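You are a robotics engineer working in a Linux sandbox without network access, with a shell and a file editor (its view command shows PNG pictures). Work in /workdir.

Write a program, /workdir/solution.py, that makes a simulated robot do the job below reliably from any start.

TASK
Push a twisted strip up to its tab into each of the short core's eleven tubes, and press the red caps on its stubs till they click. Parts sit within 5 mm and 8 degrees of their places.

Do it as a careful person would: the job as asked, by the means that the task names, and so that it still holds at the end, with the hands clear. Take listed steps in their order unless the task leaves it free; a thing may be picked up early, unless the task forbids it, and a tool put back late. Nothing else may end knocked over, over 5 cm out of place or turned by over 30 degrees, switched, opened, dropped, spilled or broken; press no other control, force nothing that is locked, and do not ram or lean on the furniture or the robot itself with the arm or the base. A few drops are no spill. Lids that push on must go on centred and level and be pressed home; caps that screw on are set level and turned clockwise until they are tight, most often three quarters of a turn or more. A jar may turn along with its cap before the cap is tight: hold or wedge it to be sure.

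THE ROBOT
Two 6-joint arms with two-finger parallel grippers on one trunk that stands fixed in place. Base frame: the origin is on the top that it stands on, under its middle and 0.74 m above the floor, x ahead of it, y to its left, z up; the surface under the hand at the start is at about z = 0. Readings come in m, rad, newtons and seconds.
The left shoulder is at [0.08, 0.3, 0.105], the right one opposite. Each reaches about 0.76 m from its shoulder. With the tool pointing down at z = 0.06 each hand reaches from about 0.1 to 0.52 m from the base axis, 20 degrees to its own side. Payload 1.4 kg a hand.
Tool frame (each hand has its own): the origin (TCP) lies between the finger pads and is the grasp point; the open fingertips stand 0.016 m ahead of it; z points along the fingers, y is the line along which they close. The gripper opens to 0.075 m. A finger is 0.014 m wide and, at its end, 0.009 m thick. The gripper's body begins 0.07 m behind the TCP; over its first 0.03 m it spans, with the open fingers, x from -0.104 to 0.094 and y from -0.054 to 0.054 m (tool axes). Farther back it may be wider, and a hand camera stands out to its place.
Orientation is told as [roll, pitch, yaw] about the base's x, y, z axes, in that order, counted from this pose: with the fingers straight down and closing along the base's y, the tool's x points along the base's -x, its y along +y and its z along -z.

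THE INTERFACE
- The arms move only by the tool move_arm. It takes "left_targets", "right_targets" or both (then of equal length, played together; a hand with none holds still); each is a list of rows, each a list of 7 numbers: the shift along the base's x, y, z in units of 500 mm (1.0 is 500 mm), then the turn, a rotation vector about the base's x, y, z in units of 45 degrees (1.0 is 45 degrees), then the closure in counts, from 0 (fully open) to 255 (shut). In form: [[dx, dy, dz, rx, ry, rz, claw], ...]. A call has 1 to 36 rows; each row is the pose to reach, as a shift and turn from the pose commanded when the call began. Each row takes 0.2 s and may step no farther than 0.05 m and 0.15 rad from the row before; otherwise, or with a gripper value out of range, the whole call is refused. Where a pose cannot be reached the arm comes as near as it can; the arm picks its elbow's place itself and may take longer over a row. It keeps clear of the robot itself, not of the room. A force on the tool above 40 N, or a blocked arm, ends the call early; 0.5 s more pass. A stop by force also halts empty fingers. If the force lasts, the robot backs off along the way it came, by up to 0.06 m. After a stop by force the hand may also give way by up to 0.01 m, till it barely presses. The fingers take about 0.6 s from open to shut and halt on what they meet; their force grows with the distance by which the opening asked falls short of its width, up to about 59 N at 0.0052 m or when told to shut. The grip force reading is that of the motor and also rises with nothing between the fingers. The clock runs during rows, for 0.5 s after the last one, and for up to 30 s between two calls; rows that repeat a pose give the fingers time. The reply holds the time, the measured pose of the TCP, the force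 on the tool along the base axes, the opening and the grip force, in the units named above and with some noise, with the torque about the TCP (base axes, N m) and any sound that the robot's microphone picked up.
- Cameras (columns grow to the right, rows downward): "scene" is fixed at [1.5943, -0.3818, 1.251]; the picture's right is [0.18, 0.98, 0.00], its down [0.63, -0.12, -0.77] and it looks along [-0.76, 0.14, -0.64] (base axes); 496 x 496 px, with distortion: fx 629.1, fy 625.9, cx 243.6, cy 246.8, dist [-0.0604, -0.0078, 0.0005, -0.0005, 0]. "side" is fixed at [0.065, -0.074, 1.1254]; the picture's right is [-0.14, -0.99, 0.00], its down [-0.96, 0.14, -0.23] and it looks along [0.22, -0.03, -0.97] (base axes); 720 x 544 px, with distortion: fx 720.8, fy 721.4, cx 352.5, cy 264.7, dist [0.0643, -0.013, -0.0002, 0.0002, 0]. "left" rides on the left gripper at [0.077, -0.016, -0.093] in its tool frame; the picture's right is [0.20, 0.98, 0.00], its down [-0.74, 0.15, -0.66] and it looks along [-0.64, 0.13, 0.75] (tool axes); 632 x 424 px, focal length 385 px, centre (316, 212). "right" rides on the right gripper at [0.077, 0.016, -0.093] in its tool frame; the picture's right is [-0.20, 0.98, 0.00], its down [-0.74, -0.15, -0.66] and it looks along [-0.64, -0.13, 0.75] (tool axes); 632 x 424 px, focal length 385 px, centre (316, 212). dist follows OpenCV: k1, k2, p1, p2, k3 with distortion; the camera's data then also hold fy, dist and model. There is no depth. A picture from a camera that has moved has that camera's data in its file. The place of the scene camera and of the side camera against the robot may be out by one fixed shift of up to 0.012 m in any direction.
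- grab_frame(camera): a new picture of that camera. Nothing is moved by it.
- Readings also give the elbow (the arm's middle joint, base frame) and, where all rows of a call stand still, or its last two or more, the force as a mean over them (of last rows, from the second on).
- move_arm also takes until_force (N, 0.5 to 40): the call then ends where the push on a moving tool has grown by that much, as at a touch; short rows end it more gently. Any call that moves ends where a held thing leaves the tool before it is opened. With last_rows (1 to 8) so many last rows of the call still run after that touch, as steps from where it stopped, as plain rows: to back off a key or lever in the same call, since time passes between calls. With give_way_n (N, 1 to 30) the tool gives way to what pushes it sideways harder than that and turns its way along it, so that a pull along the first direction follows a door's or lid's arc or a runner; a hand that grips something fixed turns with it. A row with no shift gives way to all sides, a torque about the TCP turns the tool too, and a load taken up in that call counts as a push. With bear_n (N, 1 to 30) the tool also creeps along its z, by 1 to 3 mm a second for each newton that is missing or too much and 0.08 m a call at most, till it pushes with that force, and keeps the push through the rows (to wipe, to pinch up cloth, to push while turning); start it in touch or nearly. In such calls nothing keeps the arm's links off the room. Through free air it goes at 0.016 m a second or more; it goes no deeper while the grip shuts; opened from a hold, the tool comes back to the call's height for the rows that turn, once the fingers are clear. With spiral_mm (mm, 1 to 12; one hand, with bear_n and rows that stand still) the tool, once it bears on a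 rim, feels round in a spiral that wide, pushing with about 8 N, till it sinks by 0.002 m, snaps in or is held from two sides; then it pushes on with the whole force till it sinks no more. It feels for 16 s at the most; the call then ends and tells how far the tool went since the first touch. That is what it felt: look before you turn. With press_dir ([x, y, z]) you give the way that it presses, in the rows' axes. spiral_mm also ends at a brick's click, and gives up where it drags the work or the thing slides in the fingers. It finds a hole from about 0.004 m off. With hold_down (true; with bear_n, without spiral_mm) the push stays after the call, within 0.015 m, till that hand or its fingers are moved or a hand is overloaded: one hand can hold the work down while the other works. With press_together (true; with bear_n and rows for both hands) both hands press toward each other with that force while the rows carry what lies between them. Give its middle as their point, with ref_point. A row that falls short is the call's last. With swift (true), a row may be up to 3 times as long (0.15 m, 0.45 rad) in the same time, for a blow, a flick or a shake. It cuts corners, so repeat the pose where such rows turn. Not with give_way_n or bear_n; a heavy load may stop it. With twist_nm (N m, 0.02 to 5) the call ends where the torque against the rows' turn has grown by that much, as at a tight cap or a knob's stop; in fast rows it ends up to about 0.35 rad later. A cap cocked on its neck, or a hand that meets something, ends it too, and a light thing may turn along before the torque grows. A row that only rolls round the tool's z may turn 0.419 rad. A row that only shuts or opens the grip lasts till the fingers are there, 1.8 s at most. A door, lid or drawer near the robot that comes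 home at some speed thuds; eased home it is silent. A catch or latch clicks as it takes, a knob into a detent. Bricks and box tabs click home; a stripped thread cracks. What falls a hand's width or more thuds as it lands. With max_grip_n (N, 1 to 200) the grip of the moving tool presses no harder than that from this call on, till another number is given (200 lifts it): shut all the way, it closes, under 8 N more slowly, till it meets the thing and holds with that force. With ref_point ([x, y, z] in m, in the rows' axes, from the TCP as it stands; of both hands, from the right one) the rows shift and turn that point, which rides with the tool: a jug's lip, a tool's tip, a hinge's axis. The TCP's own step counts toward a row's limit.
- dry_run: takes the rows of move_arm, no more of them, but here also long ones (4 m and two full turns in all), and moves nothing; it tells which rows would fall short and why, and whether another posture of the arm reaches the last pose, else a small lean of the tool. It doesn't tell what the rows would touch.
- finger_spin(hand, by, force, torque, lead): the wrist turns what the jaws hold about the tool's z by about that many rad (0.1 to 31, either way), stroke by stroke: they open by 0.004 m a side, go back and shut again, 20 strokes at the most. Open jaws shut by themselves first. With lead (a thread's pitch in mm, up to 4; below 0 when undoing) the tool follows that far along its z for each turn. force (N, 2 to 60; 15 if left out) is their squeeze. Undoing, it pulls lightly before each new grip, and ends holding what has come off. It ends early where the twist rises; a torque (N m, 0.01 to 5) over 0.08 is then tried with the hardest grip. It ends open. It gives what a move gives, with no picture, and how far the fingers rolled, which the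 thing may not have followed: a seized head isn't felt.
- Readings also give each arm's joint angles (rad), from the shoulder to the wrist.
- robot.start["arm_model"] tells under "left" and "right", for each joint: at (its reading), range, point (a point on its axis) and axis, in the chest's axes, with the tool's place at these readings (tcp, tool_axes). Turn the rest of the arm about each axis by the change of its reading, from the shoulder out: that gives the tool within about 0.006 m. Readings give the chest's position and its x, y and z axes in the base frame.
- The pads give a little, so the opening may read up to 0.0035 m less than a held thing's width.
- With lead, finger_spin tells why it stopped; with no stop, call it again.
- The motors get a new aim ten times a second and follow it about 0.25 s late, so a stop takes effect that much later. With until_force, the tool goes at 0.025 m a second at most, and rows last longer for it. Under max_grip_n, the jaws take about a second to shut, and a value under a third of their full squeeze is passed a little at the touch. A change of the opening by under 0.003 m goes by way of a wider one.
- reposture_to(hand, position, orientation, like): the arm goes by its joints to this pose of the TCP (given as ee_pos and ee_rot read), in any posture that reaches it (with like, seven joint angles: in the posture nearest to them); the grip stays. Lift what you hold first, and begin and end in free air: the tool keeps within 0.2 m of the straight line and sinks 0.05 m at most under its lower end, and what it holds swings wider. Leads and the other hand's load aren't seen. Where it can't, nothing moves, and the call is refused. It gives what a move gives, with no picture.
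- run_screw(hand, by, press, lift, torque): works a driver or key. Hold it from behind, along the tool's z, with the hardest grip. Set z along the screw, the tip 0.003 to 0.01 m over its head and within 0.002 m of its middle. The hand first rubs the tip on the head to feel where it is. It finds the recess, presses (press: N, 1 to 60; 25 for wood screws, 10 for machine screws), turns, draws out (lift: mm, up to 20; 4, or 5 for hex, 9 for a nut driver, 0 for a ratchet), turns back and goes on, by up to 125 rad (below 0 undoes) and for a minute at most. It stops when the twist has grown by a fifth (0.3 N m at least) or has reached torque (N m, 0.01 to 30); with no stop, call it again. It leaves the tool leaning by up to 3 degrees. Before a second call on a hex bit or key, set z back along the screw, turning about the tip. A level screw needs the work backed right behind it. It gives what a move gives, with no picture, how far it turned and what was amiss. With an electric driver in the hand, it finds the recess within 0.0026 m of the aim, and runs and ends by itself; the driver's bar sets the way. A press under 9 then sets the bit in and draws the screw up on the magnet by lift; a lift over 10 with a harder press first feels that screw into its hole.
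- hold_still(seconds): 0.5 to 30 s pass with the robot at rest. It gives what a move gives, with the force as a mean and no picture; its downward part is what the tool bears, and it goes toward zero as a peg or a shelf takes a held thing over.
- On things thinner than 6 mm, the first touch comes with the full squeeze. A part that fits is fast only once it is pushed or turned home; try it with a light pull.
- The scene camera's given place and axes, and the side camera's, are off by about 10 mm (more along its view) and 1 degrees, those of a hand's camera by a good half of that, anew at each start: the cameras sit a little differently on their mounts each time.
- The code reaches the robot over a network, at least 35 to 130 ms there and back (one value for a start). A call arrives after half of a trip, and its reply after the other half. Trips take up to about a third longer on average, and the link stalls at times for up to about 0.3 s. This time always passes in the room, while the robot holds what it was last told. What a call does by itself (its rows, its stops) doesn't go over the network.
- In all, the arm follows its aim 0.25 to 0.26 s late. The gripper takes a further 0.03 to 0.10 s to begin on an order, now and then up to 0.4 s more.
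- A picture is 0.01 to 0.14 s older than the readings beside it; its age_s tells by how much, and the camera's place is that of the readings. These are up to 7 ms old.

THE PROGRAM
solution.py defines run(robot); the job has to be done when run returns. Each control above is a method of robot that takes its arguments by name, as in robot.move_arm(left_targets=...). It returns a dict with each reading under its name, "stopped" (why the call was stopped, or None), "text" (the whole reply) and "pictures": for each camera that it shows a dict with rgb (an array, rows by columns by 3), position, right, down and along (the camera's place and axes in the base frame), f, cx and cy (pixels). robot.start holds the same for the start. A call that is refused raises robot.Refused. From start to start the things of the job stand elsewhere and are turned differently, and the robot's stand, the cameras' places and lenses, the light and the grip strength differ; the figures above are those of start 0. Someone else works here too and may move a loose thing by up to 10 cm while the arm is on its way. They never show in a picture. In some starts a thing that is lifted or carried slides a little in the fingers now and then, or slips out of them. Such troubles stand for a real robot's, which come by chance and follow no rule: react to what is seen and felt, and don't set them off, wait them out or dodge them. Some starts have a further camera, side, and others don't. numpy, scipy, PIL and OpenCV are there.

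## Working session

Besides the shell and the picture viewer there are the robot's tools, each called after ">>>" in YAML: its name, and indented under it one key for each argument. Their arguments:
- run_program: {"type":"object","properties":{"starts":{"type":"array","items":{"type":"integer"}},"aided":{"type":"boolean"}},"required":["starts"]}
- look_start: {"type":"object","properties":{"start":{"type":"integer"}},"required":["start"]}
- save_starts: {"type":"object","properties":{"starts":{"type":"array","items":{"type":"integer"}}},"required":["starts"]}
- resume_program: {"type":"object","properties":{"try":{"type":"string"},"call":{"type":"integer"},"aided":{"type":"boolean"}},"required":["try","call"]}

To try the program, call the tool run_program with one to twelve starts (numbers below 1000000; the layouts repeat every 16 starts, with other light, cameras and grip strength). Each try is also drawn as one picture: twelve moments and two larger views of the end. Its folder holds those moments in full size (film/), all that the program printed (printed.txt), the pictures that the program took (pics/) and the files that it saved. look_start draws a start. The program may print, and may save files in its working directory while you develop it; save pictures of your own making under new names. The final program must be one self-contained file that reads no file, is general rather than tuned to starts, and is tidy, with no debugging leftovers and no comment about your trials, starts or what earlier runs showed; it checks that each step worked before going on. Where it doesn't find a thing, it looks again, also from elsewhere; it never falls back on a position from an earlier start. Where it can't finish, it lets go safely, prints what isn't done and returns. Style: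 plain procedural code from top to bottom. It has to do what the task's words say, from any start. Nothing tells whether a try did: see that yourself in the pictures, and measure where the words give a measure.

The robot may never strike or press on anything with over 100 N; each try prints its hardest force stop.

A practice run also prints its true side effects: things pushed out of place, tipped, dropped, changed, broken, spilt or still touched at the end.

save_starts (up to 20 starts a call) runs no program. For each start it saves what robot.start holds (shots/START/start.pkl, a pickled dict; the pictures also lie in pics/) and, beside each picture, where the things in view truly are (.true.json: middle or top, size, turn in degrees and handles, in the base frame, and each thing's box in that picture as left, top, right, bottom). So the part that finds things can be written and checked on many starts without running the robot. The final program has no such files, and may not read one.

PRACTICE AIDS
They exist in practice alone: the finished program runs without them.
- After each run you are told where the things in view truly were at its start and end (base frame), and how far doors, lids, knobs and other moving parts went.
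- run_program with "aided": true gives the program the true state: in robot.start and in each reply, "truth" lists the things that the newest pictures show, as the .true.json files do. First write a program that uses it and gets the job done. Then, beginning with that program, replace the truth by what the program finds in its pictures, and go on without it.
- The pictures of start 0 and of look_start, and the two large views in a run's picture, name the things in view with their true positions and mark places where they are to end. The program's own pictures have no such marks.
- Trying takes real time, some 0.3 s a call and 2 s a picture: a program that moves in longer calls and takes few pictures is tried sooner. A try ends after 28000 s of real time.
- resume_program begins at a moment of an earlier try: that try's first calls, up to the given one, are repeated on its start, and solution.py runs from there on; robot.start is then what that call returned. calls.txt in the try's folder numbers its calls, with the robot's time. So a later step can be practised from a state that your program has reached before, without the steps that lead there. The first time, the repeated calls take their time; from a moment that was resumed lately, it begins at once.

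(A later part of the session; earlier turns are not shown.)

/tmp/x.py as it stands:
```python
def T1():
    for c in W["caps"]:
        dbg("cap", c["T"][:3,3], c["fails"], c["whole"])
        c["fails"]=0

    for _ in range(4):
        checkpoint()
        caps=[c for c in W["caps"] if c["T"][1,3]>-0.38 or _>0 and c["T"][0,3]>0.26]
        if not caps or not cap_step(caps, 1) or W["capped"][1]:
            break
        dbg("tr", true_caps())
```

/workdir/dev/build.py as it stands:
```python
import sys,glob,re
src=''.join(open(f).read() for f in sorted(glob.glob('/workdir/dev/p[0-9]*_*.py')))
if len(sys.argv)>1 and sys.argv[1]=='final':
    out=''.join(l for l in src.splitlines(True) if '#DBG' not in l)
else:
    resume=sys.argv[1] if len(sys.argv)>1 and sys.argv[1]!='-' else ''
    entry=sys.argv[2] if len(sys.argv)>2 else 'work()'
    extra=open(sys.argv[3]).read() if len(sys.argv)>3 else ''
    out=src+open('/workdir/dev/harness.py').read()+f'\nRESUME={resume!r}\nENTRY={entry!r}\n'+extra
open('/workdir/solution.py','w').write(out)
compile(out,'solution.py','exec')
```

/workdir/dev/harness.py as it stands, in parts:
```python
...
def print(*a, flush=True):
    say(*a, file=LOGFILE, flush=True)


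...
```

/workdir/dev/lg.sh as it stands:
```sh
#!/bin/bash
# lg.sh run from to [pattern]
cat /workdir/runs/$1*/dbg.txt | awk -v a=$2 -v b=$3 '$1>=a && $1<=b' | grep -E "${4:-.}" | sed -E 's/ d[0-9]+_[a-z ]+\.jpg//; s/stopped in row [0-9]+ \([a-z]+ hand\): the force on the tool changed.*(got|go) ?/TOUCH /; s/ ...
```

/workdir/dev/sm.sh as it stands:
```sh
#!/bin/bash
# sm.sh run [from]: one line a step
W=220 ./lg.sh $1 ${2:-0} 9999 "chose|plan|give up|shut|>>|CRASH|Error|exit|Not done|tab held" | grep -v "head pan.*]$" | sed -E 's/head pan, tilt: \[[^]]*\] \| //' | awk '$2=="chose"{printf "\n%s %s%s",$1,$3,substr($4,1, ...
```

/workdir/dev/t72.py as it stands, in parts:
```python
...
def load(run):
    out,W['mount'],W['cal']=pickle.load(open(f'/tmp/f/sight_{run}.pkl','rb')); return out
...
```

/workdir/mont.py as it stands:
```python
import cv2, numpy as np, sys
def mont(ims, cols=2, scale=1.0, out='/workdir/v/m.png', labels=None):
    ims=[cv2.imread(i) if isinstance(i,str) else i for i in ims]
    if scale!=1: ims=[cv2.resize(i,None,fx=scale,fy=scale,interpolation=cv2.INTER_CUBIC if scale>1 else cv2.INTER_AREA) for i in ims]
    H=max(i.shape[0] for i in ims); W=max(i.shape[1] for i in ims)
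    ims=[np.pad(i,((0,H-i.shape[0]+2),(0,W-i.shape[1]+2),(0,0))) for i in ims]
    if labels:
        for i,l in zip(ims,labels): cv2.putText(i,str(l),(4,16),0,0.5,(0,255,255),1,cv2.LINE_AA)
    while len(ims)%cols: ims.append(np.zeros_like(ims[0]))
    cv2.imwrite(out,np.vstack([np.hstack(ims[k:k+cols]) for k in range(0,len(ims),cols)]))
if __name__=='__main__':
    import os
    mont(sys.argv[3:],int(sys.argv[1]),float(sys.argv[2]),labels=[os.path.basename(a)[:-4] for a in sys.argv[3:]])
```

>>> run_program:
  starts: [100,101,102,103,104,105,106,107,108,110,114,112]

```text
start 100: the program ran to its end; ended at 1134 s after 646 calls; force stops 0; side effects: none; picture: runs/037_start100/film.png
truly, at the start (base frame, m): tabbed strip middle [0.359, 0.377, 0.03], turned 0.0 degrees; tabbed strip middle [0.359, 0.344, 0.03], turned 0.0 degrees; tabbed strip middle [0.326, 0.483, 0.009], turned 49.0 degrees; tabbed strip middle [0.216, 0.361, 0.009], turned 91.0 degrees; tabbed strip middle [0.281, 0.038, 0.009], turned -15.0 degrees; tabbed strip middle [0.191, 0.169, 0.009], turned 61.0 degrees; tabbed strip middle [0.291, -0.174, 0.01], turned -178.0 degrees; tabbed strip middle [0.359, -0.257, 0.03], turned 0.0 degrees; tabbed strip middle [0.303, -0.083, 0.01], turned -129.0 degrees; tabbed strip middle [0.347, -0.412, 0.01], turned 6.0 degrees; tabbed strip middle [0.359, -0.356, 0.03], turned 0.0 degrees; red dust cap middle [0.33, 0.121, 0.01], turned -37.0 degrees; red dust cap middle [0.2, -0.138, 0.01], turned 11.0 degrees; leaflet middle [0.639, -0.005, 0.133], turned -90.0 degrees
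truly, at the end (base frame, m): tabbed strip middle [0.407, 0.107, 0.043], turned 0.0 degrees; tabbed strip middle [0.409, 0.051, 0.043], turned 0.0 degrees; tabbed strip middle [0.409, 0.134, 0.043], turned 0.0 degrees; tabbed strip middle [0.409, 0.079, 0.043], turned 0.0 degrees; tabbed strip middle [0.409, -0.005, 0.043], turned 0.0 degrees; tabbed strip middle [0.409, 0.023, 0.043], turned 0.0 degrees; tabbed strip middle [0.409, -0.117, 0.043], turned 0.0 degrees; tabbed strip middle [0.409, -0.089, 0.043], turned 1.0 degrees; tabbed strip middle [0.409, -0.145, 0.043], turned 1.0 degrees; tabbed strip middle [0.409, -0.061, 0.043], turned 0.0 degrees; tabbed strip middle [0.409, -0.033, 0.043], turned 0.0 degrees; red dust cap middle [0.415, 0.13, 0.081], turned -72.0 degrees; red dust cap middle [0.415, -0.14, 0.081], turned -20.0 degrees

start 101: the program ran to its end; ended at 2021 s after 1037 calls; force stops 10, the hardest at 50 N; side effects: none; picture: runs/037_start101/film.png
truly, at the start (base frame, m): tabbed strip middle [0.309, 0.477, 0.03], turned 0.0 degrees; tabbed strip middle [0.182, 0.242, 0.009], turned -100.0 degrees; tabbed strip middle [0.309, 0.411, 0.03], turned 0.0 degrees; tabbed strip middle [0.186, 0.412, 0.009], turned 90.0 degrees; tabbed strip middle [0.228, 0.544, 0.009], turned 6.0 degrees; tabbed strip middle [0.292, 0.054, 0.009], turned -95.0 degrees; tabbed strip middle [0.162, 0.034, 0.009], turned -32.0 degrees; tabbed strip middle [0.173, -0.091, 0.01], turned -160.0 degrees; tabbed strip middle [0.201, -0.136, 0.019], turned -13.0 degrees; tabbed strip middle [0.307, -0.347, 0.01], turned 45.0 degrees; tabbed strip middle [0.309, -0.256, 0.03], turned 0.0 degrees; red dust cap middle [0.167, 0.055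, 0.01], turned 141.0 degrees; red dust cap middle [0.287, 0.182, 0.01], turned -26.0 degrees; leaflet middle [0.579, 0.076, 0.133], turned -91.0 degrees
truly, at the end (base frame, m): tabbed strip middle [0.359, -0.017, 0.043], turned -1.0 degrees; tabbed strip middle [0.359, -0.045, 0.043], turned 0.0 degrees; tabbed strip middle [0.359, 0.207, 0.043], turned 1.0 degrees; tabbed strip middle [0.359, 0.011, 0.043], turned -1.0 degrees; tabbed strip middle [0.359, 0.234, 0.043], turned 0.0 degrees; tabbed strip middle [0.359, 0.124, 0.043], turned 0.0 degrees; tabbed strip middle [0.358, 0.179, 0.042], turned -1.0 degrees; tabbed strip middle [0.359, 0.151, 0.042], turned 0.0 degrees; tabbed strip middle [0.357, 0.096, 0.043], turned 0.0 degrees; tabbed strip middle [0.359, 0.039, 0.043], turned 0.0 degrees; tabbed strip middle [0.359, 0.067, 0.043], turned 0.0 degrees; red dust cap middle [0.365, 0.23, 0.081], turned 81.0 degrees; red dust cap middle [0.223, 0.052, 0.01], turned 1.0 degrees; leaflet middle [0.579, 0.076, 0.133], turned -91.0 degrees
Not done: the right stub has no cap.

start 102: the program ran to its end; ended at 1339 s after 732 calls; force stops 0; side effects: none; picture: runs/037_start102/film.png
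truly, at the start (base frame, m): tabbed strip middle [0.37, 0.295, 0.013], turned -104.0 degrees; tabbed strip middle [0.359, 0.194, 0.03], turned 0.0 degrees; tabbed strip middle [0.303, 0.316, 0.009], turned 117.0 degrees; tabbed strip middle [0.359, 0.128, 0.03], turned 0.0 degrees; tabbed strip middle [0.231, 0.015, 0.009], turned -46.0 degrees; tabbed strip middle [0.323, 0.024, 0.015], turned 85.0 degrees; tabbed strip middle [0.289, -0.105, 0.009], turned 178.0 degrees; tabbed strip middle [0.359, -0.407, 0.03], turned 0.0 degrees; tabbed strip middle [0.293, -0.598, 0.009], turned -146.0 degrees; tabbed strip middle [0.359, -0.473, 0.03], turned 0.0 degrees; tabbed strip middle [0.275, -0.283, 0.01], turned -129.0 degrees; red dust cap middle [0.228, -0.416, 0.01], turned -140.0 degrees; leaflet middle [0.627, -0.171, 0.133], turned -92.0 degrees
truly, at the end (base frame, m): tabbed strip middle [0.409, -0.071, 0.043], turned 1.0 degrees; tabbed strip middle [0.409, -0.099, 0.043], turned 1.0 degrees; tabbed strip middle [0.409, -0.016, 0.043], turned 0.0 degrees; tabbed strip middle [0.409, -0.127, 0.043], turned 0.0 degrees; tabbed strip middle [0.409, -0.268, 0.043], turned 0.0 degrees; tabbed strip middle [0.408, -0.239, 0.043], turned 0.0 degrees; tabbed strip middle [0.408, -0.183, 0.043], turned 0.0 degrees; tabbed strip middle [0.407, -0.212, 0.043], turned 0.0 degrees; tabbed strip middle [0.409, -0.155, 0.043], turned 1.0 degrees; tabbed strip middle [0.409, -0.295, 0.043], turned 0.0 degrees; tabbed strip middle [0.409, -0.043, 0.043], turned 1.0 degrees; red dust cap middle [0.415, -0.29, 0.081], turned -139.0 degrees; leaflet middle [0.627, -0.171, 0.133], turned -92.0 degrees

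start 103: the program ran to its end; ended at 1374 s after 730 calls; force stops 0; side effects: none; picture: runs/037_start103/film.png
truly, at the start (base frame, m): tabbed strip middle [0.194, 0.126, 0.009], turned 91.0 degrees; tabbed strip middle [0.325, 0.272, 0.012], turned -51.0 degrees; tabbed strip middle [0.359, 0.161, 0.03], turned 0.0 degrees; tabbed strip middle [0.347, 0.008, 0.015], turned 89.0 degrees; tabbed strip middle [0.255, -0.155, 0.009], turned -155.0 degrees; tabbed strip middle [0.238, -0.017, 0.009], turned 97.0 degrees; tabbed strip middle [0.191, -0.378, 0.009], turned -3.0 degrees; tabbed strip middle [0.359, -0.407, 0.03], turned 0.0 degrees; tabbed strip middle [0.253, -0.255, 0.01], turned 3.0 degrees; tabbed strip middle [0.359, -0.473, 0.03], turned 0.0 degrees; tabbed strip middle [0.405, -0.565, 0.009], turned 46.0 degrees; red dust cap middle [0.133, -0.098, 0.01], turned 2.0 degrees; red dust cap middle [0.289, -0.303, 0.01], turned 29.0 degrees; leaflet middle [0.635, -0.147, 0.133], turned -90.0 degrees
truly, at the end (base frame, m): tabbed strip middle [0.409, -0.184, 0.043], turned 0.0 degrees; tabbed strip middle [0.409, -0.016, 0.043], turned 0.0 degrees; tabbed strip middle [0.409, -0.071, 0.043], turned 0.0 degrees; tabbed strip middle [0.409, -0.099, 0.043], turned 0.0 degrees; tabbed strip middle [0.409, -0.155, 0.043], turned 0.0 degrees; tabbed strip middle [0.409, -0.239, 0.043], turned 0.0 degrees; tabbed strip middle [0.409, -0.212, 0.043], turned 0.0 degrees; tabbed strip middle [0.409, -0.267, 0.043], turned 0.0 degrees; tabbed strip middle [0.409, -0.127, 0.043], turned 0.0 degrees; tabbed strip middle [0.408, -0.043, 0.043], turned 0.0 degrees; tabbed strip middle [0.409, -0.295, 0.043], turned 0.0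 degrees; red dust cap middle [0.415, -0.02, 0.081], turned -29.0 degrees; red dust cap middle [0.415, -0.29, 0.081], turned 30.0 degrees; leaflet middle [0.635, -0.147, 0.133], turned -90.0 degrees

start 104: the program ran to its end; ended at 1278 s after 695 calls; force stops 1, the hardest at 41 N; side effects: none; picture: runs/037_start104/film.png
truly, at the start (base frame, m): tabbed strip middle [0.279, 0.099, 0.015], turned -100.0 degrees; tabbed strip middle [0.309, 0.244, 0.03], turned 0.0 degrees; tabbed strip middle [0.309, 0.211, 0.03], turned 0.0 degrees; tabbed strip middle [0.127, 0.029, 0.009], turned 95.0 degrees; tabbed strip middle [0.259, -0.065, 0.009], turned -117.0 degrees; tabbed strip middle [0.304, 0.323, 0.009], turned 169.0 degrees; tabbed strip middle [0.198, -0.434, 0.01], turned -90.0 degrees; tabbed strip middle [0.226, -0.226, 0.01], turned 32.0 degrees; tabbed strip middle [0.309, -0.39, 0.03], turned 0.0 degrees; tabbed strip middle [0.309, -0.423, 0.03], turned 0.0 degrees; tabbed strip middle [0.344, -0.528, 0.01], turned -178.0 degrees; red dust cap middle [0.171, 0.199, 0.01], turned -179.0 degrees; red dust cap middle [0.24, -0.053, 0.01], turned -10.0 degrees; leaflet middle [0.576, -0.121, 0.133], turned -92.0 degrees
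truly, at the end (base frame, m): tabbed strip middle [0.359, -0.077, 0.043], turned 0.0 degrees; tabbed strip middle [0.359, -0.049, 0.043], turned 0.0 degrees; tabbed strip middle [0.359, -0.021, 0.043], turned 0.0 degrees; tabbed strip middle [0.359, -0.161, 0.043], turned 0.0 degrees; tabbed strip middle [0.359, -0.105, 0.043], turned 1.0 degrees; tabbed strip middle [0.359, 0.007, 0.043], turned 1.0 degrees; tabbed strip middle [0.359, -0.19, 0.043], turned 0.0 degrees; tabbed strip middle [0.359, 0.035, 0.043], turned 1.0 degrees; tabbed strip middle [0.359, -0.218, 0.043], turned 0.0 degrees; tabbed strip middle [0.359, -0.245, 0.043], turned 0.0 degrees; tabbed strip middle [0.359, -0.133, 0.043], turned 1.0 degrees; red dust cap middle [0.365, 0.03, 0.081], turned 150.0 degrees; red dust cap middle [0.365, -0.24, 0.081], turned -11.0 degrees; leaflet middle [0.576, -0.121, 0.133], turned -92.0 degrees

start 105: the program ran to its end; ended at 1101 s after 660 calls; force stops 0; side effects: none; picture: runs/037_start105/film.png
truly, at the start (base frame, m): tabbed strip middle [0.272, 0.293, 0.009], turned -48.0 degrees; tabbed strip middle [0.326, 0.54, 0.022], turned 22.0 degrees; tabbed strip middle [0.359, 0.461, 0.03], turned 0.0 degrees; tabbed strip middle [0.323, 0.129, 0.009], turned -55.0 degrees; tabbed strip middle [0.359, 0.395, 0.03], turned 0.0 degrees; tabbed strip middle [0.359, 0.362, 0.03], turned 0.0 degrees; tabbed strip middle [0.359, -0.074, 0.03], turned 0.0 degrees; tabbed strip middle [0.196, -0.028, 0.009], turned 174.0 degrees; tabbed strip middle [0.359, -0.14, 0.03], turned 0.0 degrees; tabbed strip middle [0.385, -0.264, 0.009], turned 12.0 degrees; tabbed strip middle [0.235, -0.263, 0.009], turned -79.0 degrees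; red dust cap middle [0.174, 0.019, 0.01], turned -68.0 degrees; red dust cap middle [0.193, 0.104, 0.01], turned -6.0 degrees; leaflet middle [0.628, 0.129, 0.133], turned -91.0 degrees
truly, at the end (base frame, m): tabbed strip middle [0.409, 0.146, 0.043], turned -1.0 degrees; tabbed strip middle [0.409, 0.285, 0.043], turned 0.0 degrees; tabbed strip middle [0.409, 0.257, 0.043], turned 0.0 degrees; tabbed strip middle [0.409, 0.174, 0.043], turned 0.0 degrees; tabbed strip middle [0.409, 0.201, 0.043], turned 0.0 degrees; tabbed strip middle [0.409, 0.229, 0.043], turned 0.0 degrees; tabbed strip middle [0.408, 0.118, 0.043], turned 0.0 degrees; tabbed strip middle [0.408, 0.005, 0.043], turned 0.0 degrees; tabbed strip middle [0.409, 0.089, 0.043], turned -1.0 degrees; tabbed strip middle [0.409, 0.061, 0.043], turned 0.0 degrees; tabbed strip middle [0.409, 0.034, 0.043], turned 0.0 degrees; red dust cap middle [0.415, 0.28, 0.081], turned -10.0 degrees; red dust cap middle [0.415, 0.01, 0.081], turned 14.0 degrees; leaflet middle [0.628, 0.129, 0.133], turned -91.0 degrees

start 106: the program ran to its end; ended at 1609 s after 805 calls; force stops 0; side effects: none; picture: runs/037_start106/film.png
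truly, at the start (base frame, m): tabbed strip middle [0.206, 0.36, 0.009], turned -103.0 degrees; tabbed strip middle [0.353, 0.342, 0.009], turned -1.0 degrees; tabbed strip middle [0.162, 0.148, 0.009], turned 86.0 degrees; tabbed strip middle [0.365, 0.214, 0.026], turned 178.0 degrees; tabbed strip middle [0.309, 0.145, 0.03], turned 0.0 degrees; tabbed strip middle [0.309, 0.112, 0.03], turned 0.0 degrees; tabbed strip middle [0.145, -0.037, 0.009], turned 152.0 degrees; tabbed strip middle [0.204, -0.111, 0.009], turned 167.0 degrees; tabbed strip middle [0.267, -0.031, 0.01], turned 104.0 degrees; tabbed strip middle [0.236, -0.237, 0.01], turned 44.0 degrees; tabbed strip middle [0.303, -0.541, 0.01], turned -163.0 degrees; red dust cap middle [0.158, -0.08, 0.01], turned 65.0 degrees; red dust cap middle [0.251, -0.158, 0.01], turned 162.0 degrees; leaflet middle [0.586, -0.112, 0.133], turned -90.0 degrees
truly, at the end (base frame, m): tabbed strip middle [0.358, 0.035, 0.043], turned 0.0 degrees; tabbed strip middle [0.359, -0.077, 0.043], turned 0.0 degrees; tabbed strip middle [0.359, -0.16, 0.043], turned 0.0 degrees; tabbed strip middle [0.359, -0.049, 0.043], turned 0.0 degrees; tabbed strip middle [0.359, -0.104, 0.043], turned 0.0 degrees; tabbed strip middle [0.359, -0.189, 0.043], turned -1.0 degrees; tabbed strip middle [0.359, -0.244, 0.043], turned 0.0 degrees; tabbed strip middle [0.359, -0.133, 0.043], turned 0.0 degrees; tabbed strip middle [0.359, -0.218, 0.043], turned 0.0 degrees; tabbed strip middle [0.357, 0.007, 0.043], turned 0.0 degrees; tabbed strip middle [0.359, -0.021, 0.043], turned 0.0 degrees; red dust cap middle [0.365, 0.03, 0.081], turned 40.0 degrees; red dust cap middle [0.365, -0.24, 0.081], turned 162.0 degrees; leaflet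 middle [0.586, -0.112, 0.133], turned -90.0 degrees

start 107: the program ran to its end; ended at 1438 s after 721 calls; force stops 0; side effects: none; picture: runs/037_start107/film.png
truly, at the start (base frame, m): tabbed strip middle [0.359, 0.227, 0.03], turned 0.0 degrees; tabbed strip middle [0.359, 0.194, 0.03], turned 0.0 degrees; tabbed strip middle [0.285, 0.324, 0.009], turned 33.0 degrees; tabbed strip middle [0.302, -0.111, 0.009], turned 81.0 degrees; tabbed strip middle [0.359, 0.095, 0.03], turned 0.0 degrees; tabbed strip middle [0.249, 0.08, 0.009], turned -88.0 degrees; tabbed strip middle [0.359, -0.374, 0.03], turned 0.0 degrees; tabbed strip middle [0.244, -0.174, 0.009], turned -125.0 degrees; tabbed strip middle [0.359, -0.44, 0.03], turned 0.0 degrees; tabbed strip middle [0.296, -0.608, 0.009], turned 147.0 degrees; tabbed strip middle [0.216, -0.419, 0.01], turned -114.0 degrees; red dust cap middle [0.254, -0.057, 0.01], turned -163.0 degrees; red dust cap middle [0.277, -0.258, 0.01], turned -137.0 degrees; leaflet middle [0.634, -0.073, 0.133], turned -90.0 degrees
truly, at the end (base frame, m): tabbed strip middle [0.409, -0.127, 0.043], turned 0.0 degrees; tabbed strip middle [0.409, -0.1, 0.043], turned 1.0 degrees; tabbed strip middle [0.409, -0.071, 0.043], turned 0.0 degrees; tabbed strip middle [0.409, -0.295, 0.043], turned 0.0 degrees; tabbed strip middle [0.409, -0.155, 0.043], turned 1.0 degrees; tabbed strip middle [0.407, -0.043, 0.043], turned 0.0 degrees; tabbed strip middle [0.409, -0.239, 0.043], turned 0.0 degrees; tabbed strip middle [0.409, -0.183, 0.043], turned 0.0 degrees; tabbed strip middle [0.408, -0.016, 0.043], turned 0.0 degrees; tabbed strip middle [0.409, -0.212, 0.043], turned 0.0 degrees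; tabbed strip middle [0.409, -0.267, 0.043], turned 0.0 degrees; red dust cap middle [0.415, -0.02, 0.081], turned 166.0 degrees; red dust cap middle [0.415, -0.29, 0.081], turned -137.0 degrees

start 108: the program ran to its end; ended at 1364 s after 747 calls; force stops 0; side effects: none; picture: runs/037_start108/film.png
truly, at the start (base frame, m): tabbed strip middle [0.256, 0.46, 0.01], turned 176.0 degrees; tabbed strip middle [0.212, 0.327, 0.009], turned 141.0 degrees; tabbed strip middle [0.455, 0.41, 0.009], turned 78.0 degrees; tabbed strip middle [0.239, 0.185, 0.019], turned -177.0 degrees; tabbed strip middle [0.279, -0.046, 0.009], turned -125.0 degrees; tabbed strip middle [0.346, 0.36, 0.018], turned 104.0 degrees; tabbed strip middle [0.368, -0.41, 0.009], turned 131.0 degrees; tabbed strip middle [0.359, -0.207, 0.03], turned 0.0 degrees; tabbed strip middle [0.359, -0.24, 0.03], turned 0.0 degrees; tabbed strip middle [0.359, -0.273, 0.03], turned 0.0 degrees; tabbed strip middle [0.207, -0.31, 0.009], turned -76.0 degrees; red dust cap middle [0.277, 0.184, 0.01], turned 73.0 degrees; red dust cap middle [0.278, 0.121, 0.01], turned -177.0 degrees; leaflet middle [0.632, 0.07, 0.133], turned -91.0 degrees
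truly, at the end (base frame, m): tabbed strip middle [0.409, 0.13, 0.043], turned -1.0 degrees; tabbed strip middle [0.407, -0.066, 0.043], turned 0.0 degrees; tabbed strip middle [0.409, 0.101, 0.043], turned -1.0 degrees; tabbed strip middle [0.409, 0.158, 0.043], turned -1.0 degrees; tabbed strip middle [0.408, 0.185, 0.043], turned -1.0 degrees; tabbed strip middle [0.409, -0.095, 0.043], turned 0.0 degrees; tabbed strip middle [0.409, -0.039, 0.043], turned -1.0 degrees; tabbed strip middle [0.408, 0.074, 0.043], turned 0.0 degrees; tabbed strip middle [0.409, 0.046, 0.043], turned 0.0 degrees; tabbed strip middle [0.408, 0.018, 0.043], turned 0.0 degrees; tabbed strip middle [0.409, -0.011, 0.043], turned 0.0 degrees; red dust cap middle [0.415, 0.18, 0.081], turned 87.0 degrees; red dust cap middle [0.415, -0.09, 0.081], turned 157.0 degrees

start 110: the program ran to its end; ended at 1169 s after 620 calls; force stops 0; side effects: none; picture: runs/037_start110/film.png
truly, at the start (base frame, m): tabbed strip middle [0.359, 0.377, 0.03], turned 0.0 degrees; tabbed strip middle [0.359, 0.344, 0.03], turned 0.0 degrees; tabbed strip middle [0.295, 0.472, 0.009], turned 81.0 degrees; tabbed strip middle [0.359, 0.278, 0.03], turned 0.0 degrees; tabbed strip middle [0.217, 0.075, 0.009], turned -118.0 degrees; tabbed strip middle [0.248, 0.301, 0.009], turned -91.0 degrees; tabbed strip middle [0.177, -0.194, 0.009], turned -154.0 degrees; tabbed strip middle [0.413, -0.399, 0.009], turned 13.0 degrees; tabbed strip middle [0.303, -0.082, 0.01], turned 42.0 degrees; tabbed strip middle [0.359, -0.323, 0.03], turned 0.0 degrees; tabbed strip middle [0.359, -0.356, 0.03], turned 0.0 degrees; red dust cap middle [0.287, -0.048, 0.01], turned -115.0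 degrees; red dust cap middle [0.301, 0.007, 0.01], turned -5.0 degrees; leaflet middle [0.636, -0.007, 0.133], turned -90.0 degrees
truly, at the end (base frame, m): tabbed strip middle [0.409, 0.106, 0.043], turned 0.0 degrees; tabbed strip middle [0.409, 0.135, 0.043], turned -1.0 degrees; tabbed strip middle [0.407, -0.144, 0.043], turned 0.0 degrees; tabbed strip middle [0.409, -0.089, 0.043], turned 0.0 degrees; tabbed strip middle [0.409, 0.079, 0.043], turned 0.0 degrees; tabbed strip middle [0.409, -0.06, 0.043], turned 0.0 degrees; tabbed strip middle [0.406, -0.117, 0.043], turned 0.0 degrees; tabbed strip middle [0.409, -0.032, 0.043], turned 0.0 degrees; tabbed strip middle [0.409, 0.052, 0.043], turned 0.0 degrees; tabbed strip middle [0.409, 0.023, 0.043], turned 1.0 degrees; tabbed strip middle [0.409, -0.005, 0.043], turned 0.0 degrees; red dust cap middle [0.415, -0.14, 0.081], turned -131.0 degrees; red dust cap middle [0.415, 0.13, 0.081], turned 10.0 degrees

start 114: the program ran to its end; ended at 1238 s after 661 calls; force stops 0; side effects: none; picture: runs/037_start114/film.png
truly, at the start (base frame, m): tabbed strip middle [0.407, 0.327, 0.03], turned -4.0 degrees; tabbed strip middle [0.366, 0.401, 0.009], turned 165.0 degrees; tabbed strip middle [0.265, -0.053, 0.009], turned -147.0 degrees; tabbed strip middle [0.359, 0.228, 0.03], turned 0.0 degrees; tabbed strip middle [0.221, 0.14, 0.009], turned 99.0 degrees; tabbed strip middle [0.359, 0.162, 0.03], turned 0.0 degrees; tabbed strip middle [0.359, -0.274, 0.03], turned 0.0 degrees; tabbed strip middle [0.359, -0.307, 0.03], turned 0.0 degrees; tabbed strip middle [0.405, -0.493, 0.009], turned 54.0 degrees; tabbed strip middle [0.215, -0.236, 0.009], turned -116.0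 degrees; tabbed strip middle [0.302, -0.177, 0.01], turned 101.0 degrees; red dust cap middle [0.197, 0.104, 0.01], turned -86.0 degrees; red dust cap middle [0.281, -0.212, 0.01], turned 73.0 degrees; leaflet middle [0.635, -0.072, 0.133], turned -91.0 degrees
truly, at the end (base frame, m): tabbed strip middle [0.409, -0.027, 0.043], turned 1.0 degrees; tabbed strip middle [0.409, 0.002, 0.043], turned 0.0 degrees; tabbed strip middle [0.409, 0.029, 0.043], turned 1.0 degrees; tabbed strip middle [0.409, -0.055, 0.043], turned 0.0 degrees; tabbed strip middle [0.409, -0.111, 0.043], turned 1.0 degrees; tabbed strip middle [0.409, -0.083, 0.043], turned 0.0 degrees; tabbed strip middle [0.409, -0.167, 0.043], turned 1.0 degrees; tabbed strip middle [0.409, -0.139, 0.043], turned 1.0 degrees; tabbed strip middle [0.409, -0.194, 0.043], turned 0.0 degrees; tabbed strip middle [0.409, 0.085, 0.043], turned 0.0 degrees; tabbed strip middle [0.408, 0.057, 0.043], turned 1.0 degrees; red dust cap middle [0.415, 0.08, 0.081], turned -54.0 degrees; red dust cap middle [0.415, -0.19, 0.081], turned 57.0 degrees

start 112: the program ran to its end; ended at 1379 s after 753 calls; force stops 0; side effects: none; picture: runs/037_start112/film.png
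truly, at the start (base frame, m): tabbed strip middle [0.434, 0.103, 0.024], turned 20.0 degrees; tabbed strip middle [0.198, 0.213, 0.009], turned 90.0 degrees; tabbed strip middle [0.321, 0.34, 0.009], turned 169.0 degrees; tabbed strip middle [0.306, -0.035, 0.009], turned -60.0 degrees; tabbed strip middle [0.158, 0.006, 0.009], turned 35.0 degrees; tabbed strip middle [0.264, 0.254, 0.017], turned 81.0 degrees; tabbed strip middle [0.381, -0.324, 0.03], turned 10.0 degrees; tabbed strip middle [0.349, -0.541, 0.01], turned -138.0 degrees; tabbed strip middle [0.359, -0.39, 0.03], turned 0.0 degrees; tabbed strip middle [0.359, -0.423, 0.03], turned 0.0 degrees; tabbed strip middle [0.212, -0.332, 0.01], turned 53.0 degrees; red dust cap middle [0.166, -0.22, 0.01], turned 118.0 degrees; red dust cap middle [0.166, -0.064, 0.01], turned 99.0 degrees; leaflet middle [0.633, -0.108, 0.133], turned -90.0 degrees
truly, at the end (base frame, m): tabbed strip middle [0.409, -0.106, 0.043], turned 0.0 degrees; tabbed strip middle [0.409, -0.049, 0.043], turned 1.0 degrees; tabbed strip middle [0.409, -0.021, 0.043], turned 1.0 degrees; tabbed strip middle [0.409, 0.006, 0.043], turned 0.0 degrees; tabbed strip middle [0.409, -0.134, 0.043], turned 0.0 degrees; tabbed strip middle [0.409, -0.077, 0.043], turned 0.0 degrees; tabbed strip middle [0.409, -0.161, 0.043], turned 1.0 degrees; tabbed strip middle [0.409, -0.244, 0.043], turned 0.0 degrees; tabbed strip middle [0.409, -0.189, 0.043], turned 0.0 degrees; tabbed strip middle [0.409, -0.218, 0.043], turned 0.0 degrees; tabbed strip middle [0.407, 0.035, 0.043], turned 1.0 degrees; red dust cap middle [0.415, -0.24, 0.081], turned 103.0 degrees; red dust cap middle [0.415, 0.03, 0.081], turned 88.0 degrees
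```

```bash
cd /workdir/runs/037_start101; ls | head; ls pics | wc -l; ls pics | tail -3; grep -n -v -E "s (move_arm|grab_frame)$" calls.txt | cut -c1-200 | head -30; cat printed.txt | head; python /workdir/mont.py 2 1 film/11_*.png ../037_start102/film/11_*.png
```

```text
calls.txt
film
film.png
pics
printed.txt
solution.py
358
986_left.png
995_left.json
995_left.png
Not done: the right stub has no cap.
```

View /workdir/runs/037_start101/film.png

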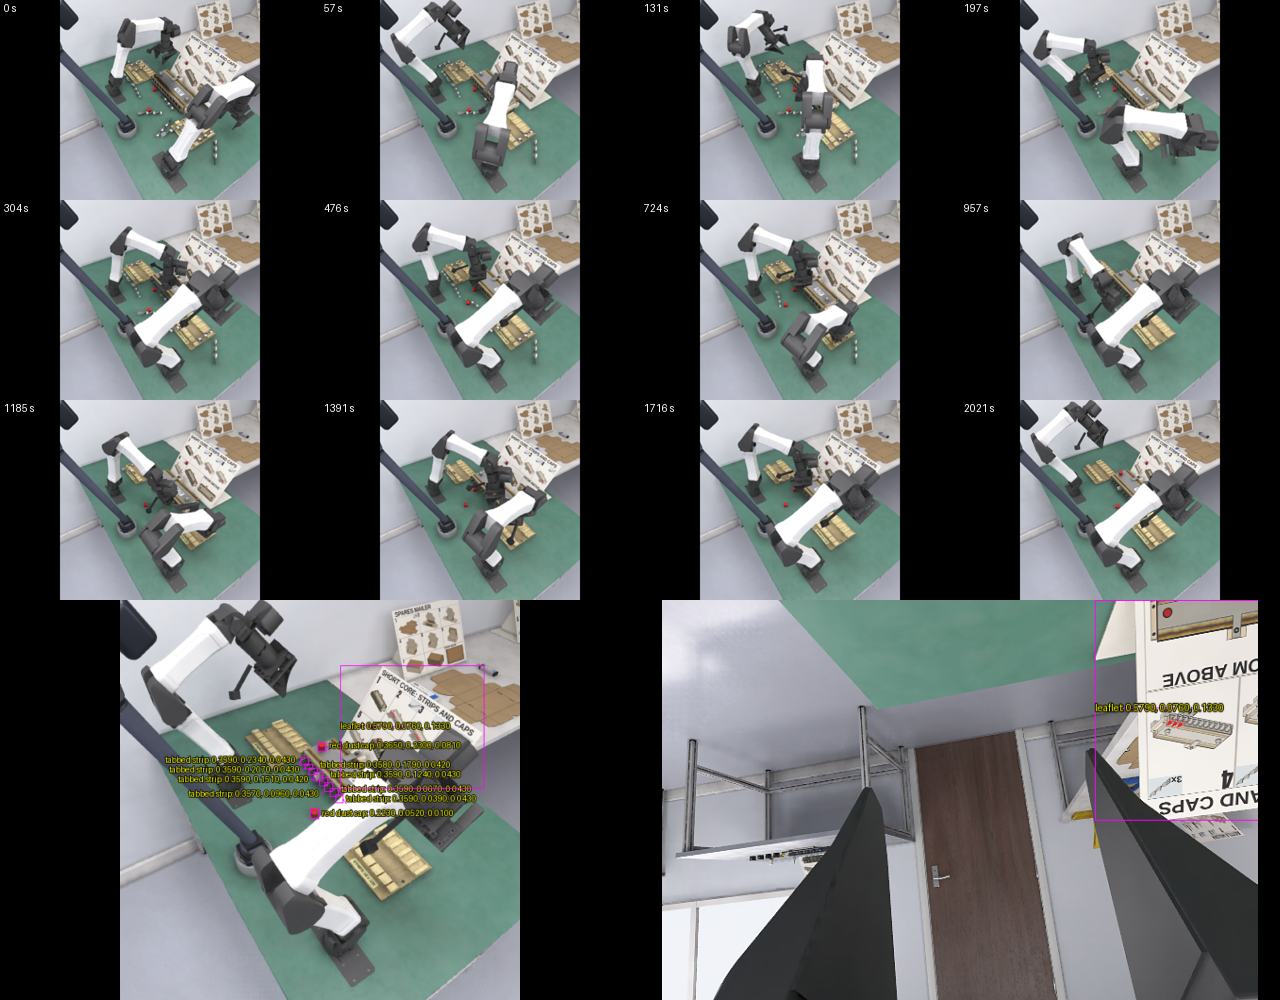

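```bash
cd /workdir/runs/037_start101; python - <<'EOF'
import json,glob,numpy as np
fs=sorted(glob.glob('pics/*_*.json'),key=lambda f:int(f[5:].split('_')[0]))
t={int(l.split()[0]):l.split()[1] for l in open('calls.txt') if l.split()[0].isdigit()}
for f in fs:
    n=int(f[5:].split('_')[0])
    if n>760:
        j=json.load(open(f)); print(n,t.get(n),f.split('_')[1][0],np.round(j['position'],2),np.round(j['along'],1),end=' | ')
EOF
head -3 calls.txt
```

```text
765 1550.7 l [0.19 0.05 0.18] [ 0.7 -0.4 -0.6] | 767 1553.5 l [0.13 0.42 0.3 ] [ 0.4  0.4 -0.8] | 769 1563.5 l [0.28 0.37 0.31] [-0.  0. -1.] | 772 1567.4 l [0.24 0.32 0.31] [ 0.1  0.2 -1. ] | 774 1570.3 l [0.26 0.44 0.3 ] [-0.2 -0.3 -0.9] | 776 1581.5 l [0.23 0.18 0.29] [ 0.   0.1 -1. ] | 778 1586.3 r [ 0.22 -0.05  0.37] [ 0.2 -0.2 -1. ] | 780 1588.9 r [ 0.35 -0.21  0.31] [-0.4  0.3 -0.9] | 782 1591.9 r [ 0.21 -0.08  0.32] [ 0.4 -0.5 -0.8] | 784 1601.1 r [ 0.3  -0.03  0.29] [ 0.1 -0.6 -0.8] | 787 1605.0 r [ 0.25 -0.33  0.31] [-0.2 -0.3 -0.9] | 789 1616.2 r [ 0.3  -0.33  0.3 ] [-0.2  0.2 -1. ] | 791 1621.9 l [0.3  0.32 0.19] [-0.4  0.5 -0.8] | 797 1630.7 l [0.3  0.32 0.2 ] [-0.4  0.5 -0.8] | 804 1643.1 l [0.29 0.32 0.2 ] [-0.3  0.5 -0.8] | 811 1658.7 l [0.29 0.32 0.2 ] [-0.3  0.5 -0.8] | 817 1670.2 l [0.29 0.32 0.2 ] [-0.3  0.5 -0.8] | 824 1680.6 l [0.29 0.32 0.2 ] [-0.3  0.5 -0.8] | 830 1688.0 l [0.29 0.32 0.2 ] [-0.3  0.5 -0.8] | 836 1695.9 l [0.3  0.32 0.2 ] [-0.4  0.5 -0.8] | 851 1715.6 r [ 0.1  -0.1   0.18] [ 0.5  0.3 -0.8] | 867 1740.7 r [ 0.17 -0.42  0.18] [ 0.6 -0.1 -0.8] | 878 1755.5 l [0.15 0.18 0.28] [ 0.4 -0.4 -0.8] | 881 1758.5 l [0.15 0.18 0.28] [ 0.4 -0.4 -0.8] | 884 1762.7 l [0.15 0.18 0.28] [ 0.4 -0.4 -0.8] | 899 1787.8 r [ 0.19 -0.11  0.18] [ 0.7  0.3 -0.6] | 901 1789.4 l [0.18 0.3  0.18] [ 0.7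 -0.4 -0.6] | 903 1792.0 l [0.18 0.27 0.18] [ 0.7 -0.4 -0.6] | 905 1794.9 l [0.18 0.24 0.18] [ 0.7 -0.4 -0.6] | 908 1802.2 l [0.18 0.22 0.18] [ 0.7 -0.4 -0.6] | 910 1803.8 l [0.18 0.19 0.18] [ 0.7 -0.4 -0.6] | 913 1809.6 l [0.19 0.16 0.18] [ 0.7 -0.4 -0.6] | 915 1812.6 l [0.19 0.13 0.18] [ 0.7 -0.4 -0.6] | 917 1814.4 l [0.19 0.11 0.18] [ 0.7 -0.4 -0.6] | 919 1816.0 l [0.19 0.08 0.18] [ 0.7 -0.4 -0.6] | 922 1821.7 r [ 0.18 -0.08  0.18] [ 0.7  0.3 -0.6] | 924 1824.8 r [ 0.19 -0.11  0.18] [ 0.7  0.3 -0.6] | 926 1826.5 l [0.05 0.16 0.18] [ 0.6 -0.2 -0.8] | 937 1842.9 r [0.24 0.07 0.3 ] [ 0.6  0.1 -0.8] | 938 1844.9 l [0.28 0.22 0.2 ] [ 0.7  0.1 -0.7] | 949 1861.4 l [0.18 0.3  0.25] [ 0.8 -0.4 -0.5] | 952 1866.6 l [0.16 0.17 0.18] [ 0.6  0.1 -0.8] | 958 1878.5 l [0.16 0.17 0.18] [ 0.6  0.1 -0.8] | 967 1898.3 l [0.17 0.17 0.18] [ 0.6  0.1 -0.8] | 977 1919.8 l [0.17 0.17 0.18] [ 0.6  0.1 -0.8] | 986 1933.4 l [0.16 0.17 0.18] [ 0.6  0.1 -0.8] | 995 1945.3 l [0.17 0.17 0.18] [ 0.6  0.1 -0.8] | 1004 1962.8 l [0.17 0.17 0.18] [ 0.6  0.1 -0.8] | 1012 1976.3 l [0.16 0.17 0.18] [ 0.6  0.1 -0.8] | 1021 1993.8 l [0.25 0.56 0.37] [ 0.1 -0.  -1. ] | 1023 1995.4 l [0.28 0.32 0.29] [-0.1  0.6 -0.8] | 1025 1998.0 l [0.27 0.24 0.34] [ 0.   0.2 -1. ] | 1027 2000.7 l [0.29 0.21 0.29] [-0.   0.5 -0.9] | 1029 2005.5 l [0.2  0.08 0.31] [ 0.1  0.3 -0.9] | 1031 2007.7 r [ 0.27 -0.13  0.31] [-0.   0.3 -1. ] | 1034 2011.9 r [ 0.15 -0.18  0.32] [ 0.5 -0.2 -0.8] | 1036 2016.9 r [ 0.18 -0.09  0.31] [ 0.2 -0.4 -0.9] | 1038 None r [ 0.3  -0.22  0.35] [-0.1  0.2 -1. ] | 1040 None r [ 0.31 -0.23  0.3 ] [-0.3 -0.1 -1. ] | 1042 None r [ 0.22 -0.44  0.31] [ 0.2  0.2 -1. ] | 1044 None l [0.16 0.17 0.18] [ 0.6  0.1 -0.8] | 1053 None l [0.17 0.17 0.19] [ 0.6  0.1 -0.8] | 1062 None l [0.17 0.17 0.19] [ 0.6  0.1 -0.8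] | 1071 None l [0.16 0.17 0.18] [ 0.6  0.1 -0.8] | 1076 None l [0.16 0.17 0.18] [ 0.6  0.1 -0.8] | 1083 None l [0.17 0.17 0.18] [ 0.6  0.1 -0.8] | 1 2.0 s move_arm
2 4.5 s move_arm
3 6.9 s move_arm
```

```bash
cd /workdir/runs/037_start101; python /workdir/mont.py 3 0.8 pics/926_left.png pics/949_left.png pics/952_left.png pics/958_left.png pics/967_left.png pics/1083_left.png; sed -n '900,935p' calls.txt | awk '{printf "%s:%s%s ", $1,$2,substr($4,1,1)}'
```

```text
900:1788.6m 901:1789.4m 902:1790.8m 903:1792.0m 904:1794.8m 905:1794.9g 906:1800.4m 907:1801.4m 908:1802.2m 909:1803.0m 910:1803.8m 911:1805.5m 912:1806.8m 913:1809.6m 914:1809.7g 915:1812.6m 916:1813.6m 917:1814.4m 918:1815.2m 919:1816.0m 920:1817.5m 921:1818.7m 922:1821.7m 923:1821.8g 924:1824.8m 925:1825.8m 926:1826.5m 927:1827.3m 928:1828.1m 929:1829.4m 930:1830.6m 931:1833.7m 932:1833.8g 933:1839.5m 934:1840.5m 935:1841.3m 
```

View /workdir/v/m.png

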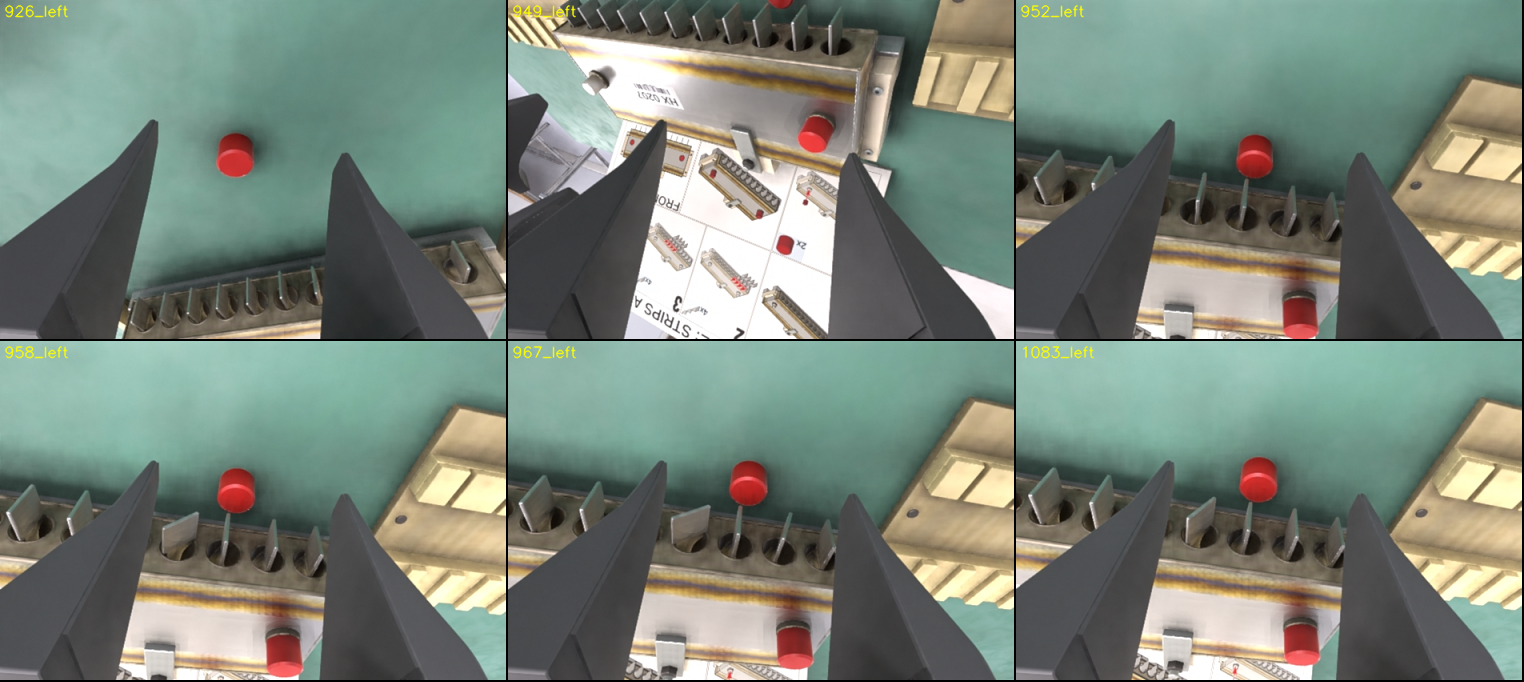

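```bash
cd /workdir/runs/037_start101; python - <<'EOF'
import json,glob,numpy as np
fs=sorted(glob.glob('pics/*_*.json'),key=lambda f:int(f[5:].split('_')[0]))
for f in fs:
    n=int(f[5:].split('_')[0])
    if 20<n<125:
        j=json.load(open(f)); print(n,f.split('_')[1][0],np.round(j['position'],2),np.round(j['along'],1),end=' | ')
EOF
cd /workdir/dev; ./sm.sh 036_start69 | head -5;  ./sm.sh 035_start53 | head -5; W=150 ./lg.sh 036_start69 50 75 "cap|chose|plan|close|laid"
```

```text
21 l [0.19 0.24 0.28] [ 0.3 -0.5 -0.8] | 24 l [0.22 0.23 0.26] [ 0.3 -0.5 -0.8] | 27 l [0.12 0.12 0.2 ] [ 0.8 -0.2 -0.6] | 29 l [0.21 0.32 0.24] [ 0.4 -0.7 -0.6] | 32 l [0.22 0.11 0.24] [ 0.7 -0.2 -0.7] | 34 r [ 0.13 -0.14  0.25] [ 0.8  0.4 -0.4] | 38 r [ 0.23 -0.16  0.22] [ 0.3  0.8 -0.6] | 41 r [0.11 0.13 0.25] [ 0.7 -0.3 -0.7] | 43 r [ 0.23 -0.02  0.32] [ 0.3  0.1 -0.9] | 46 r [ 0.18 -0.01  0.28] [ 0.4  0.2 -0.9] | 48 r [0.14 0.08 0.19] [ 0.8 -0.1 -0.6] | 51 l [0.17 0.59 0.33] [ 0.4 -0.2 -0.9] | 54 l [0.29 0.49 0.28] [-0.1  0.1 -1. ] | 57 l [0.32 0.22 0.3 ] [-0.3  0.3 -0.9] | 60 l [0.24 0.29 0.31] [ 0.2  0.1 -1. ] | 63 l [0.21 0.21 0.3 ] [ 0.2 -0.  -1. ] | 65 l [0.32 0.31 0.35] [-0.   0.1 -1. ] | 68 r [0.17 0.04 0.29] [ 0.3 -0.5 -0.8] | 71 r [ 0.35 -0.2   0.3 ] [-0.2  0.2 -0.9] | 73 r [ 0.33 -0.19  0.32] [-0.2 -0.4 -0.9] | 76 r [ 0.3  -0.09  0.34] [-0.  -0.3 -1. ] | 79 r [ 0.28 -0.38  0.29] [-0.  0. -1.] | 82 r [ 0.3  -0.3   0.29] [-0.3 -0.2 -0.9] | 85 l [0.1  0.53 0.18] [ 0.7  0.1 -0.7] | 96 r [ 0.13 -0.03  0.25] [ 0.5  0.5 -0.6] | 103 r [ 0.13 -0.03  0.25] [ 0.5  0.5 -0.6] | 120 l [0.18 0.3  0.18] [ 0.7 -0.4 -0.6] | 
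51 capN* (40,0,0.046)True 0.0223
68 0l (-0.063,24,5,1,0.001,0.024,24) [74 TOUCH  ] 0.001 s [99 left OOR: row] s s
124 1l (-0.063,40,15,1,0.001,0.017,6) [130 TOUCH  ]
131 1l (-0.063,-16,15,1,0.003,0.035,90) 0.0226 s s s

54 capN* (40,0,0.046)True 0.0226
69 0l (-0.063,24,5,1,0.001,0.024,24) [75 TOUCH  ] 0.0008 s [99 left OOR: row] s [108 left OOR: row] s
120 1l (-0.063,0,15,1,0.001,0.015,2) 0.0008 s s
159 2l (-0.063,32,15,1,0.001,0.019,13) [167 TOUCH  ] 0.0006 s
51   cap [0.178,0.057,0.01] True 
51   cap [0.297,0.186,0.01] True 
51 chose cap None left [0.297,0.186,0.01] True 
53 close True 1.01 [0.297,0.186,0.01] 3.596e-05 -0.1037
53 plan -0.0007619 (40, 0, 0.046) True 
66 laid [0.23,0.117,0.009] 14.98 0 0.0223 
68 chose 0 left [0.234,0.552,0.009] 7.398 45.22 False 
70 close True 211.6 [0.235,0.552,0.009] 6.586 47.92
70 plan 0.0001437 (-0.063, 24, 5, 1, 0.001, 0.024, 24) False 
```

```bash
cd /workdir/dev; echo 'LIMIT["chose"]=0' > /tmp/x.py; python build.py - 'work()' /tmp/x.py
```

```text
(no output)
```

>>> run_program:
  starts: [101]
  aided: true

```text
start 101: the program ran to its end; ended at 191 s after 74 calls; force stops 0; side effects: none; picture: runs/038_start101/film.png
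truly, at the start (base frame, m): tabbed strip middle [0.309, 0.477, 0.03], turned 0.0 degrees; tabbed strip middle [0.182, 0.242, 0.009], turned -100.0 degrees; tabbed strip middle [0.309, 0.411, 0.03], turned 0.0 degrees; tabbed strip middle [0.186, 0.412, 0.009], turned 90.0 degrees; tabbed strip middle [0.228, 0.544, 0.009], turned 6.0 degrees; tabbed strip middle [0.292, 0.054, 0.009], turned -95.0 degrees; tabbed strip middle [0.162, 0.034, 0.009], turned -32.0 degrees; tabbed strip middle [0.173, -0.091, 0.01], turned -160.0 degrees; tabbed strip middle [0.201, -0.136, 0.019], turned -13.0 degrees; tabbed strip middle [0.307, -0.347, 0.01], turned 45.0 degrees; tabbed strip middle [0.309, -0.256, 0.03], turned 0.0 degrees; red dust cap middle [0.167, 0.055, 0.01], turned 141.0 degrees; red dust cap middle [0.287, 0.182, 0.01], turned -26.0 degrees; leaflet middle [0.579, 0.076, 0.133], turned -91.0 degrees
truly, at the end (base frame, m): tabbed strip middle [0.309, 0.477, 0.03], turned 0.0 degrees; tabbed strip middle [0.182, 0.242, 0.009], turned -100.0 degrees; tabbed strip middle [0.309, 0.411, 0.03], turned 0.0 degrees; tabbed strip middle [0.186, 0.412, 0.009], turned 90.0 degrees; tabbed strip middle [0.228, 0.544, 0.009], turned 6.0 degrees; tabbed strip middle [0.292, 0.054, 0.009], turned -95.0 degrees; tabbed strip middle [0.162, 0.034, 0.009], turned -32.0 degrees; tabbed strip middle [0.173, -0.091, 0.01], turned -160.0 degrees; tabbed strip middle [0.201, -0.136, 0.019], turned -13.0 degrees; tabbed strip middle [0.307, -0.347, 0.01], turned 45.0 degrees; tabbed strip middle [0.309, -0.256, 0.03], turned 0.0 degrees; red dust cap middle [0.167, 0.055, 0.01], turned 141.0 degrees; red dust cap middle [0.148, -0.218, 0.01], turned -122.0 degrees
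```

```bash
cd /workdir/dev; W=150 ./lg.sh 038_start101 20 75 "cap|chose|plan|close|laid|found|strip"
```

```text
30 found [0.32,0.1,0.012] [0.7,0.6,-1.2,-2.4,-0.1,-2.7] 
55   strip [0.322,-0.256,0.03] 0.1124 1.844 264 True 
55   strip [0.322,-0.347,0.012] 45.84 1.634 302 False 
55   strip [0.185,-0.09,0.011] -159.4 -1.44 265 True 
55   strip [0.214,-0.135,0.022] -11.67 89.29 224 True 
55   strip [0.19,0.245,0.012] -99.92 73.06 173 True 
55   strip [0.303,0.056,0.009] -93.96 46.77 155 True 
55   strip [0.172,0.037,0.01] -30.8 73.81 232 True 
55   strip [0.317,0.417,0.03] 0.8612 -2.605 287 True 
55   strip [0.316,0.484,0.03] 0.05632 1.156 255 True 
55   strip [0.233,0.551,0.01] 7.201 44.67 246 False 
55   strip [0.193,0.417,0.009] 90.85 -57.41 260 False 
55   cap [0.296,0.186,0.01] True 
55   cap [0.176,0.062,0.01] True 
55 chose cap None left [0.296,0.186,0.01] True 
57 close True 1.01 [0.297,0.186,0.01] 5.618e-05 -0.1376
57 plan -0.0006989 (40, 0, 0.046) True 
72 laid [0.163,-0.222,0.009] -95.41 0 0.0228 
```

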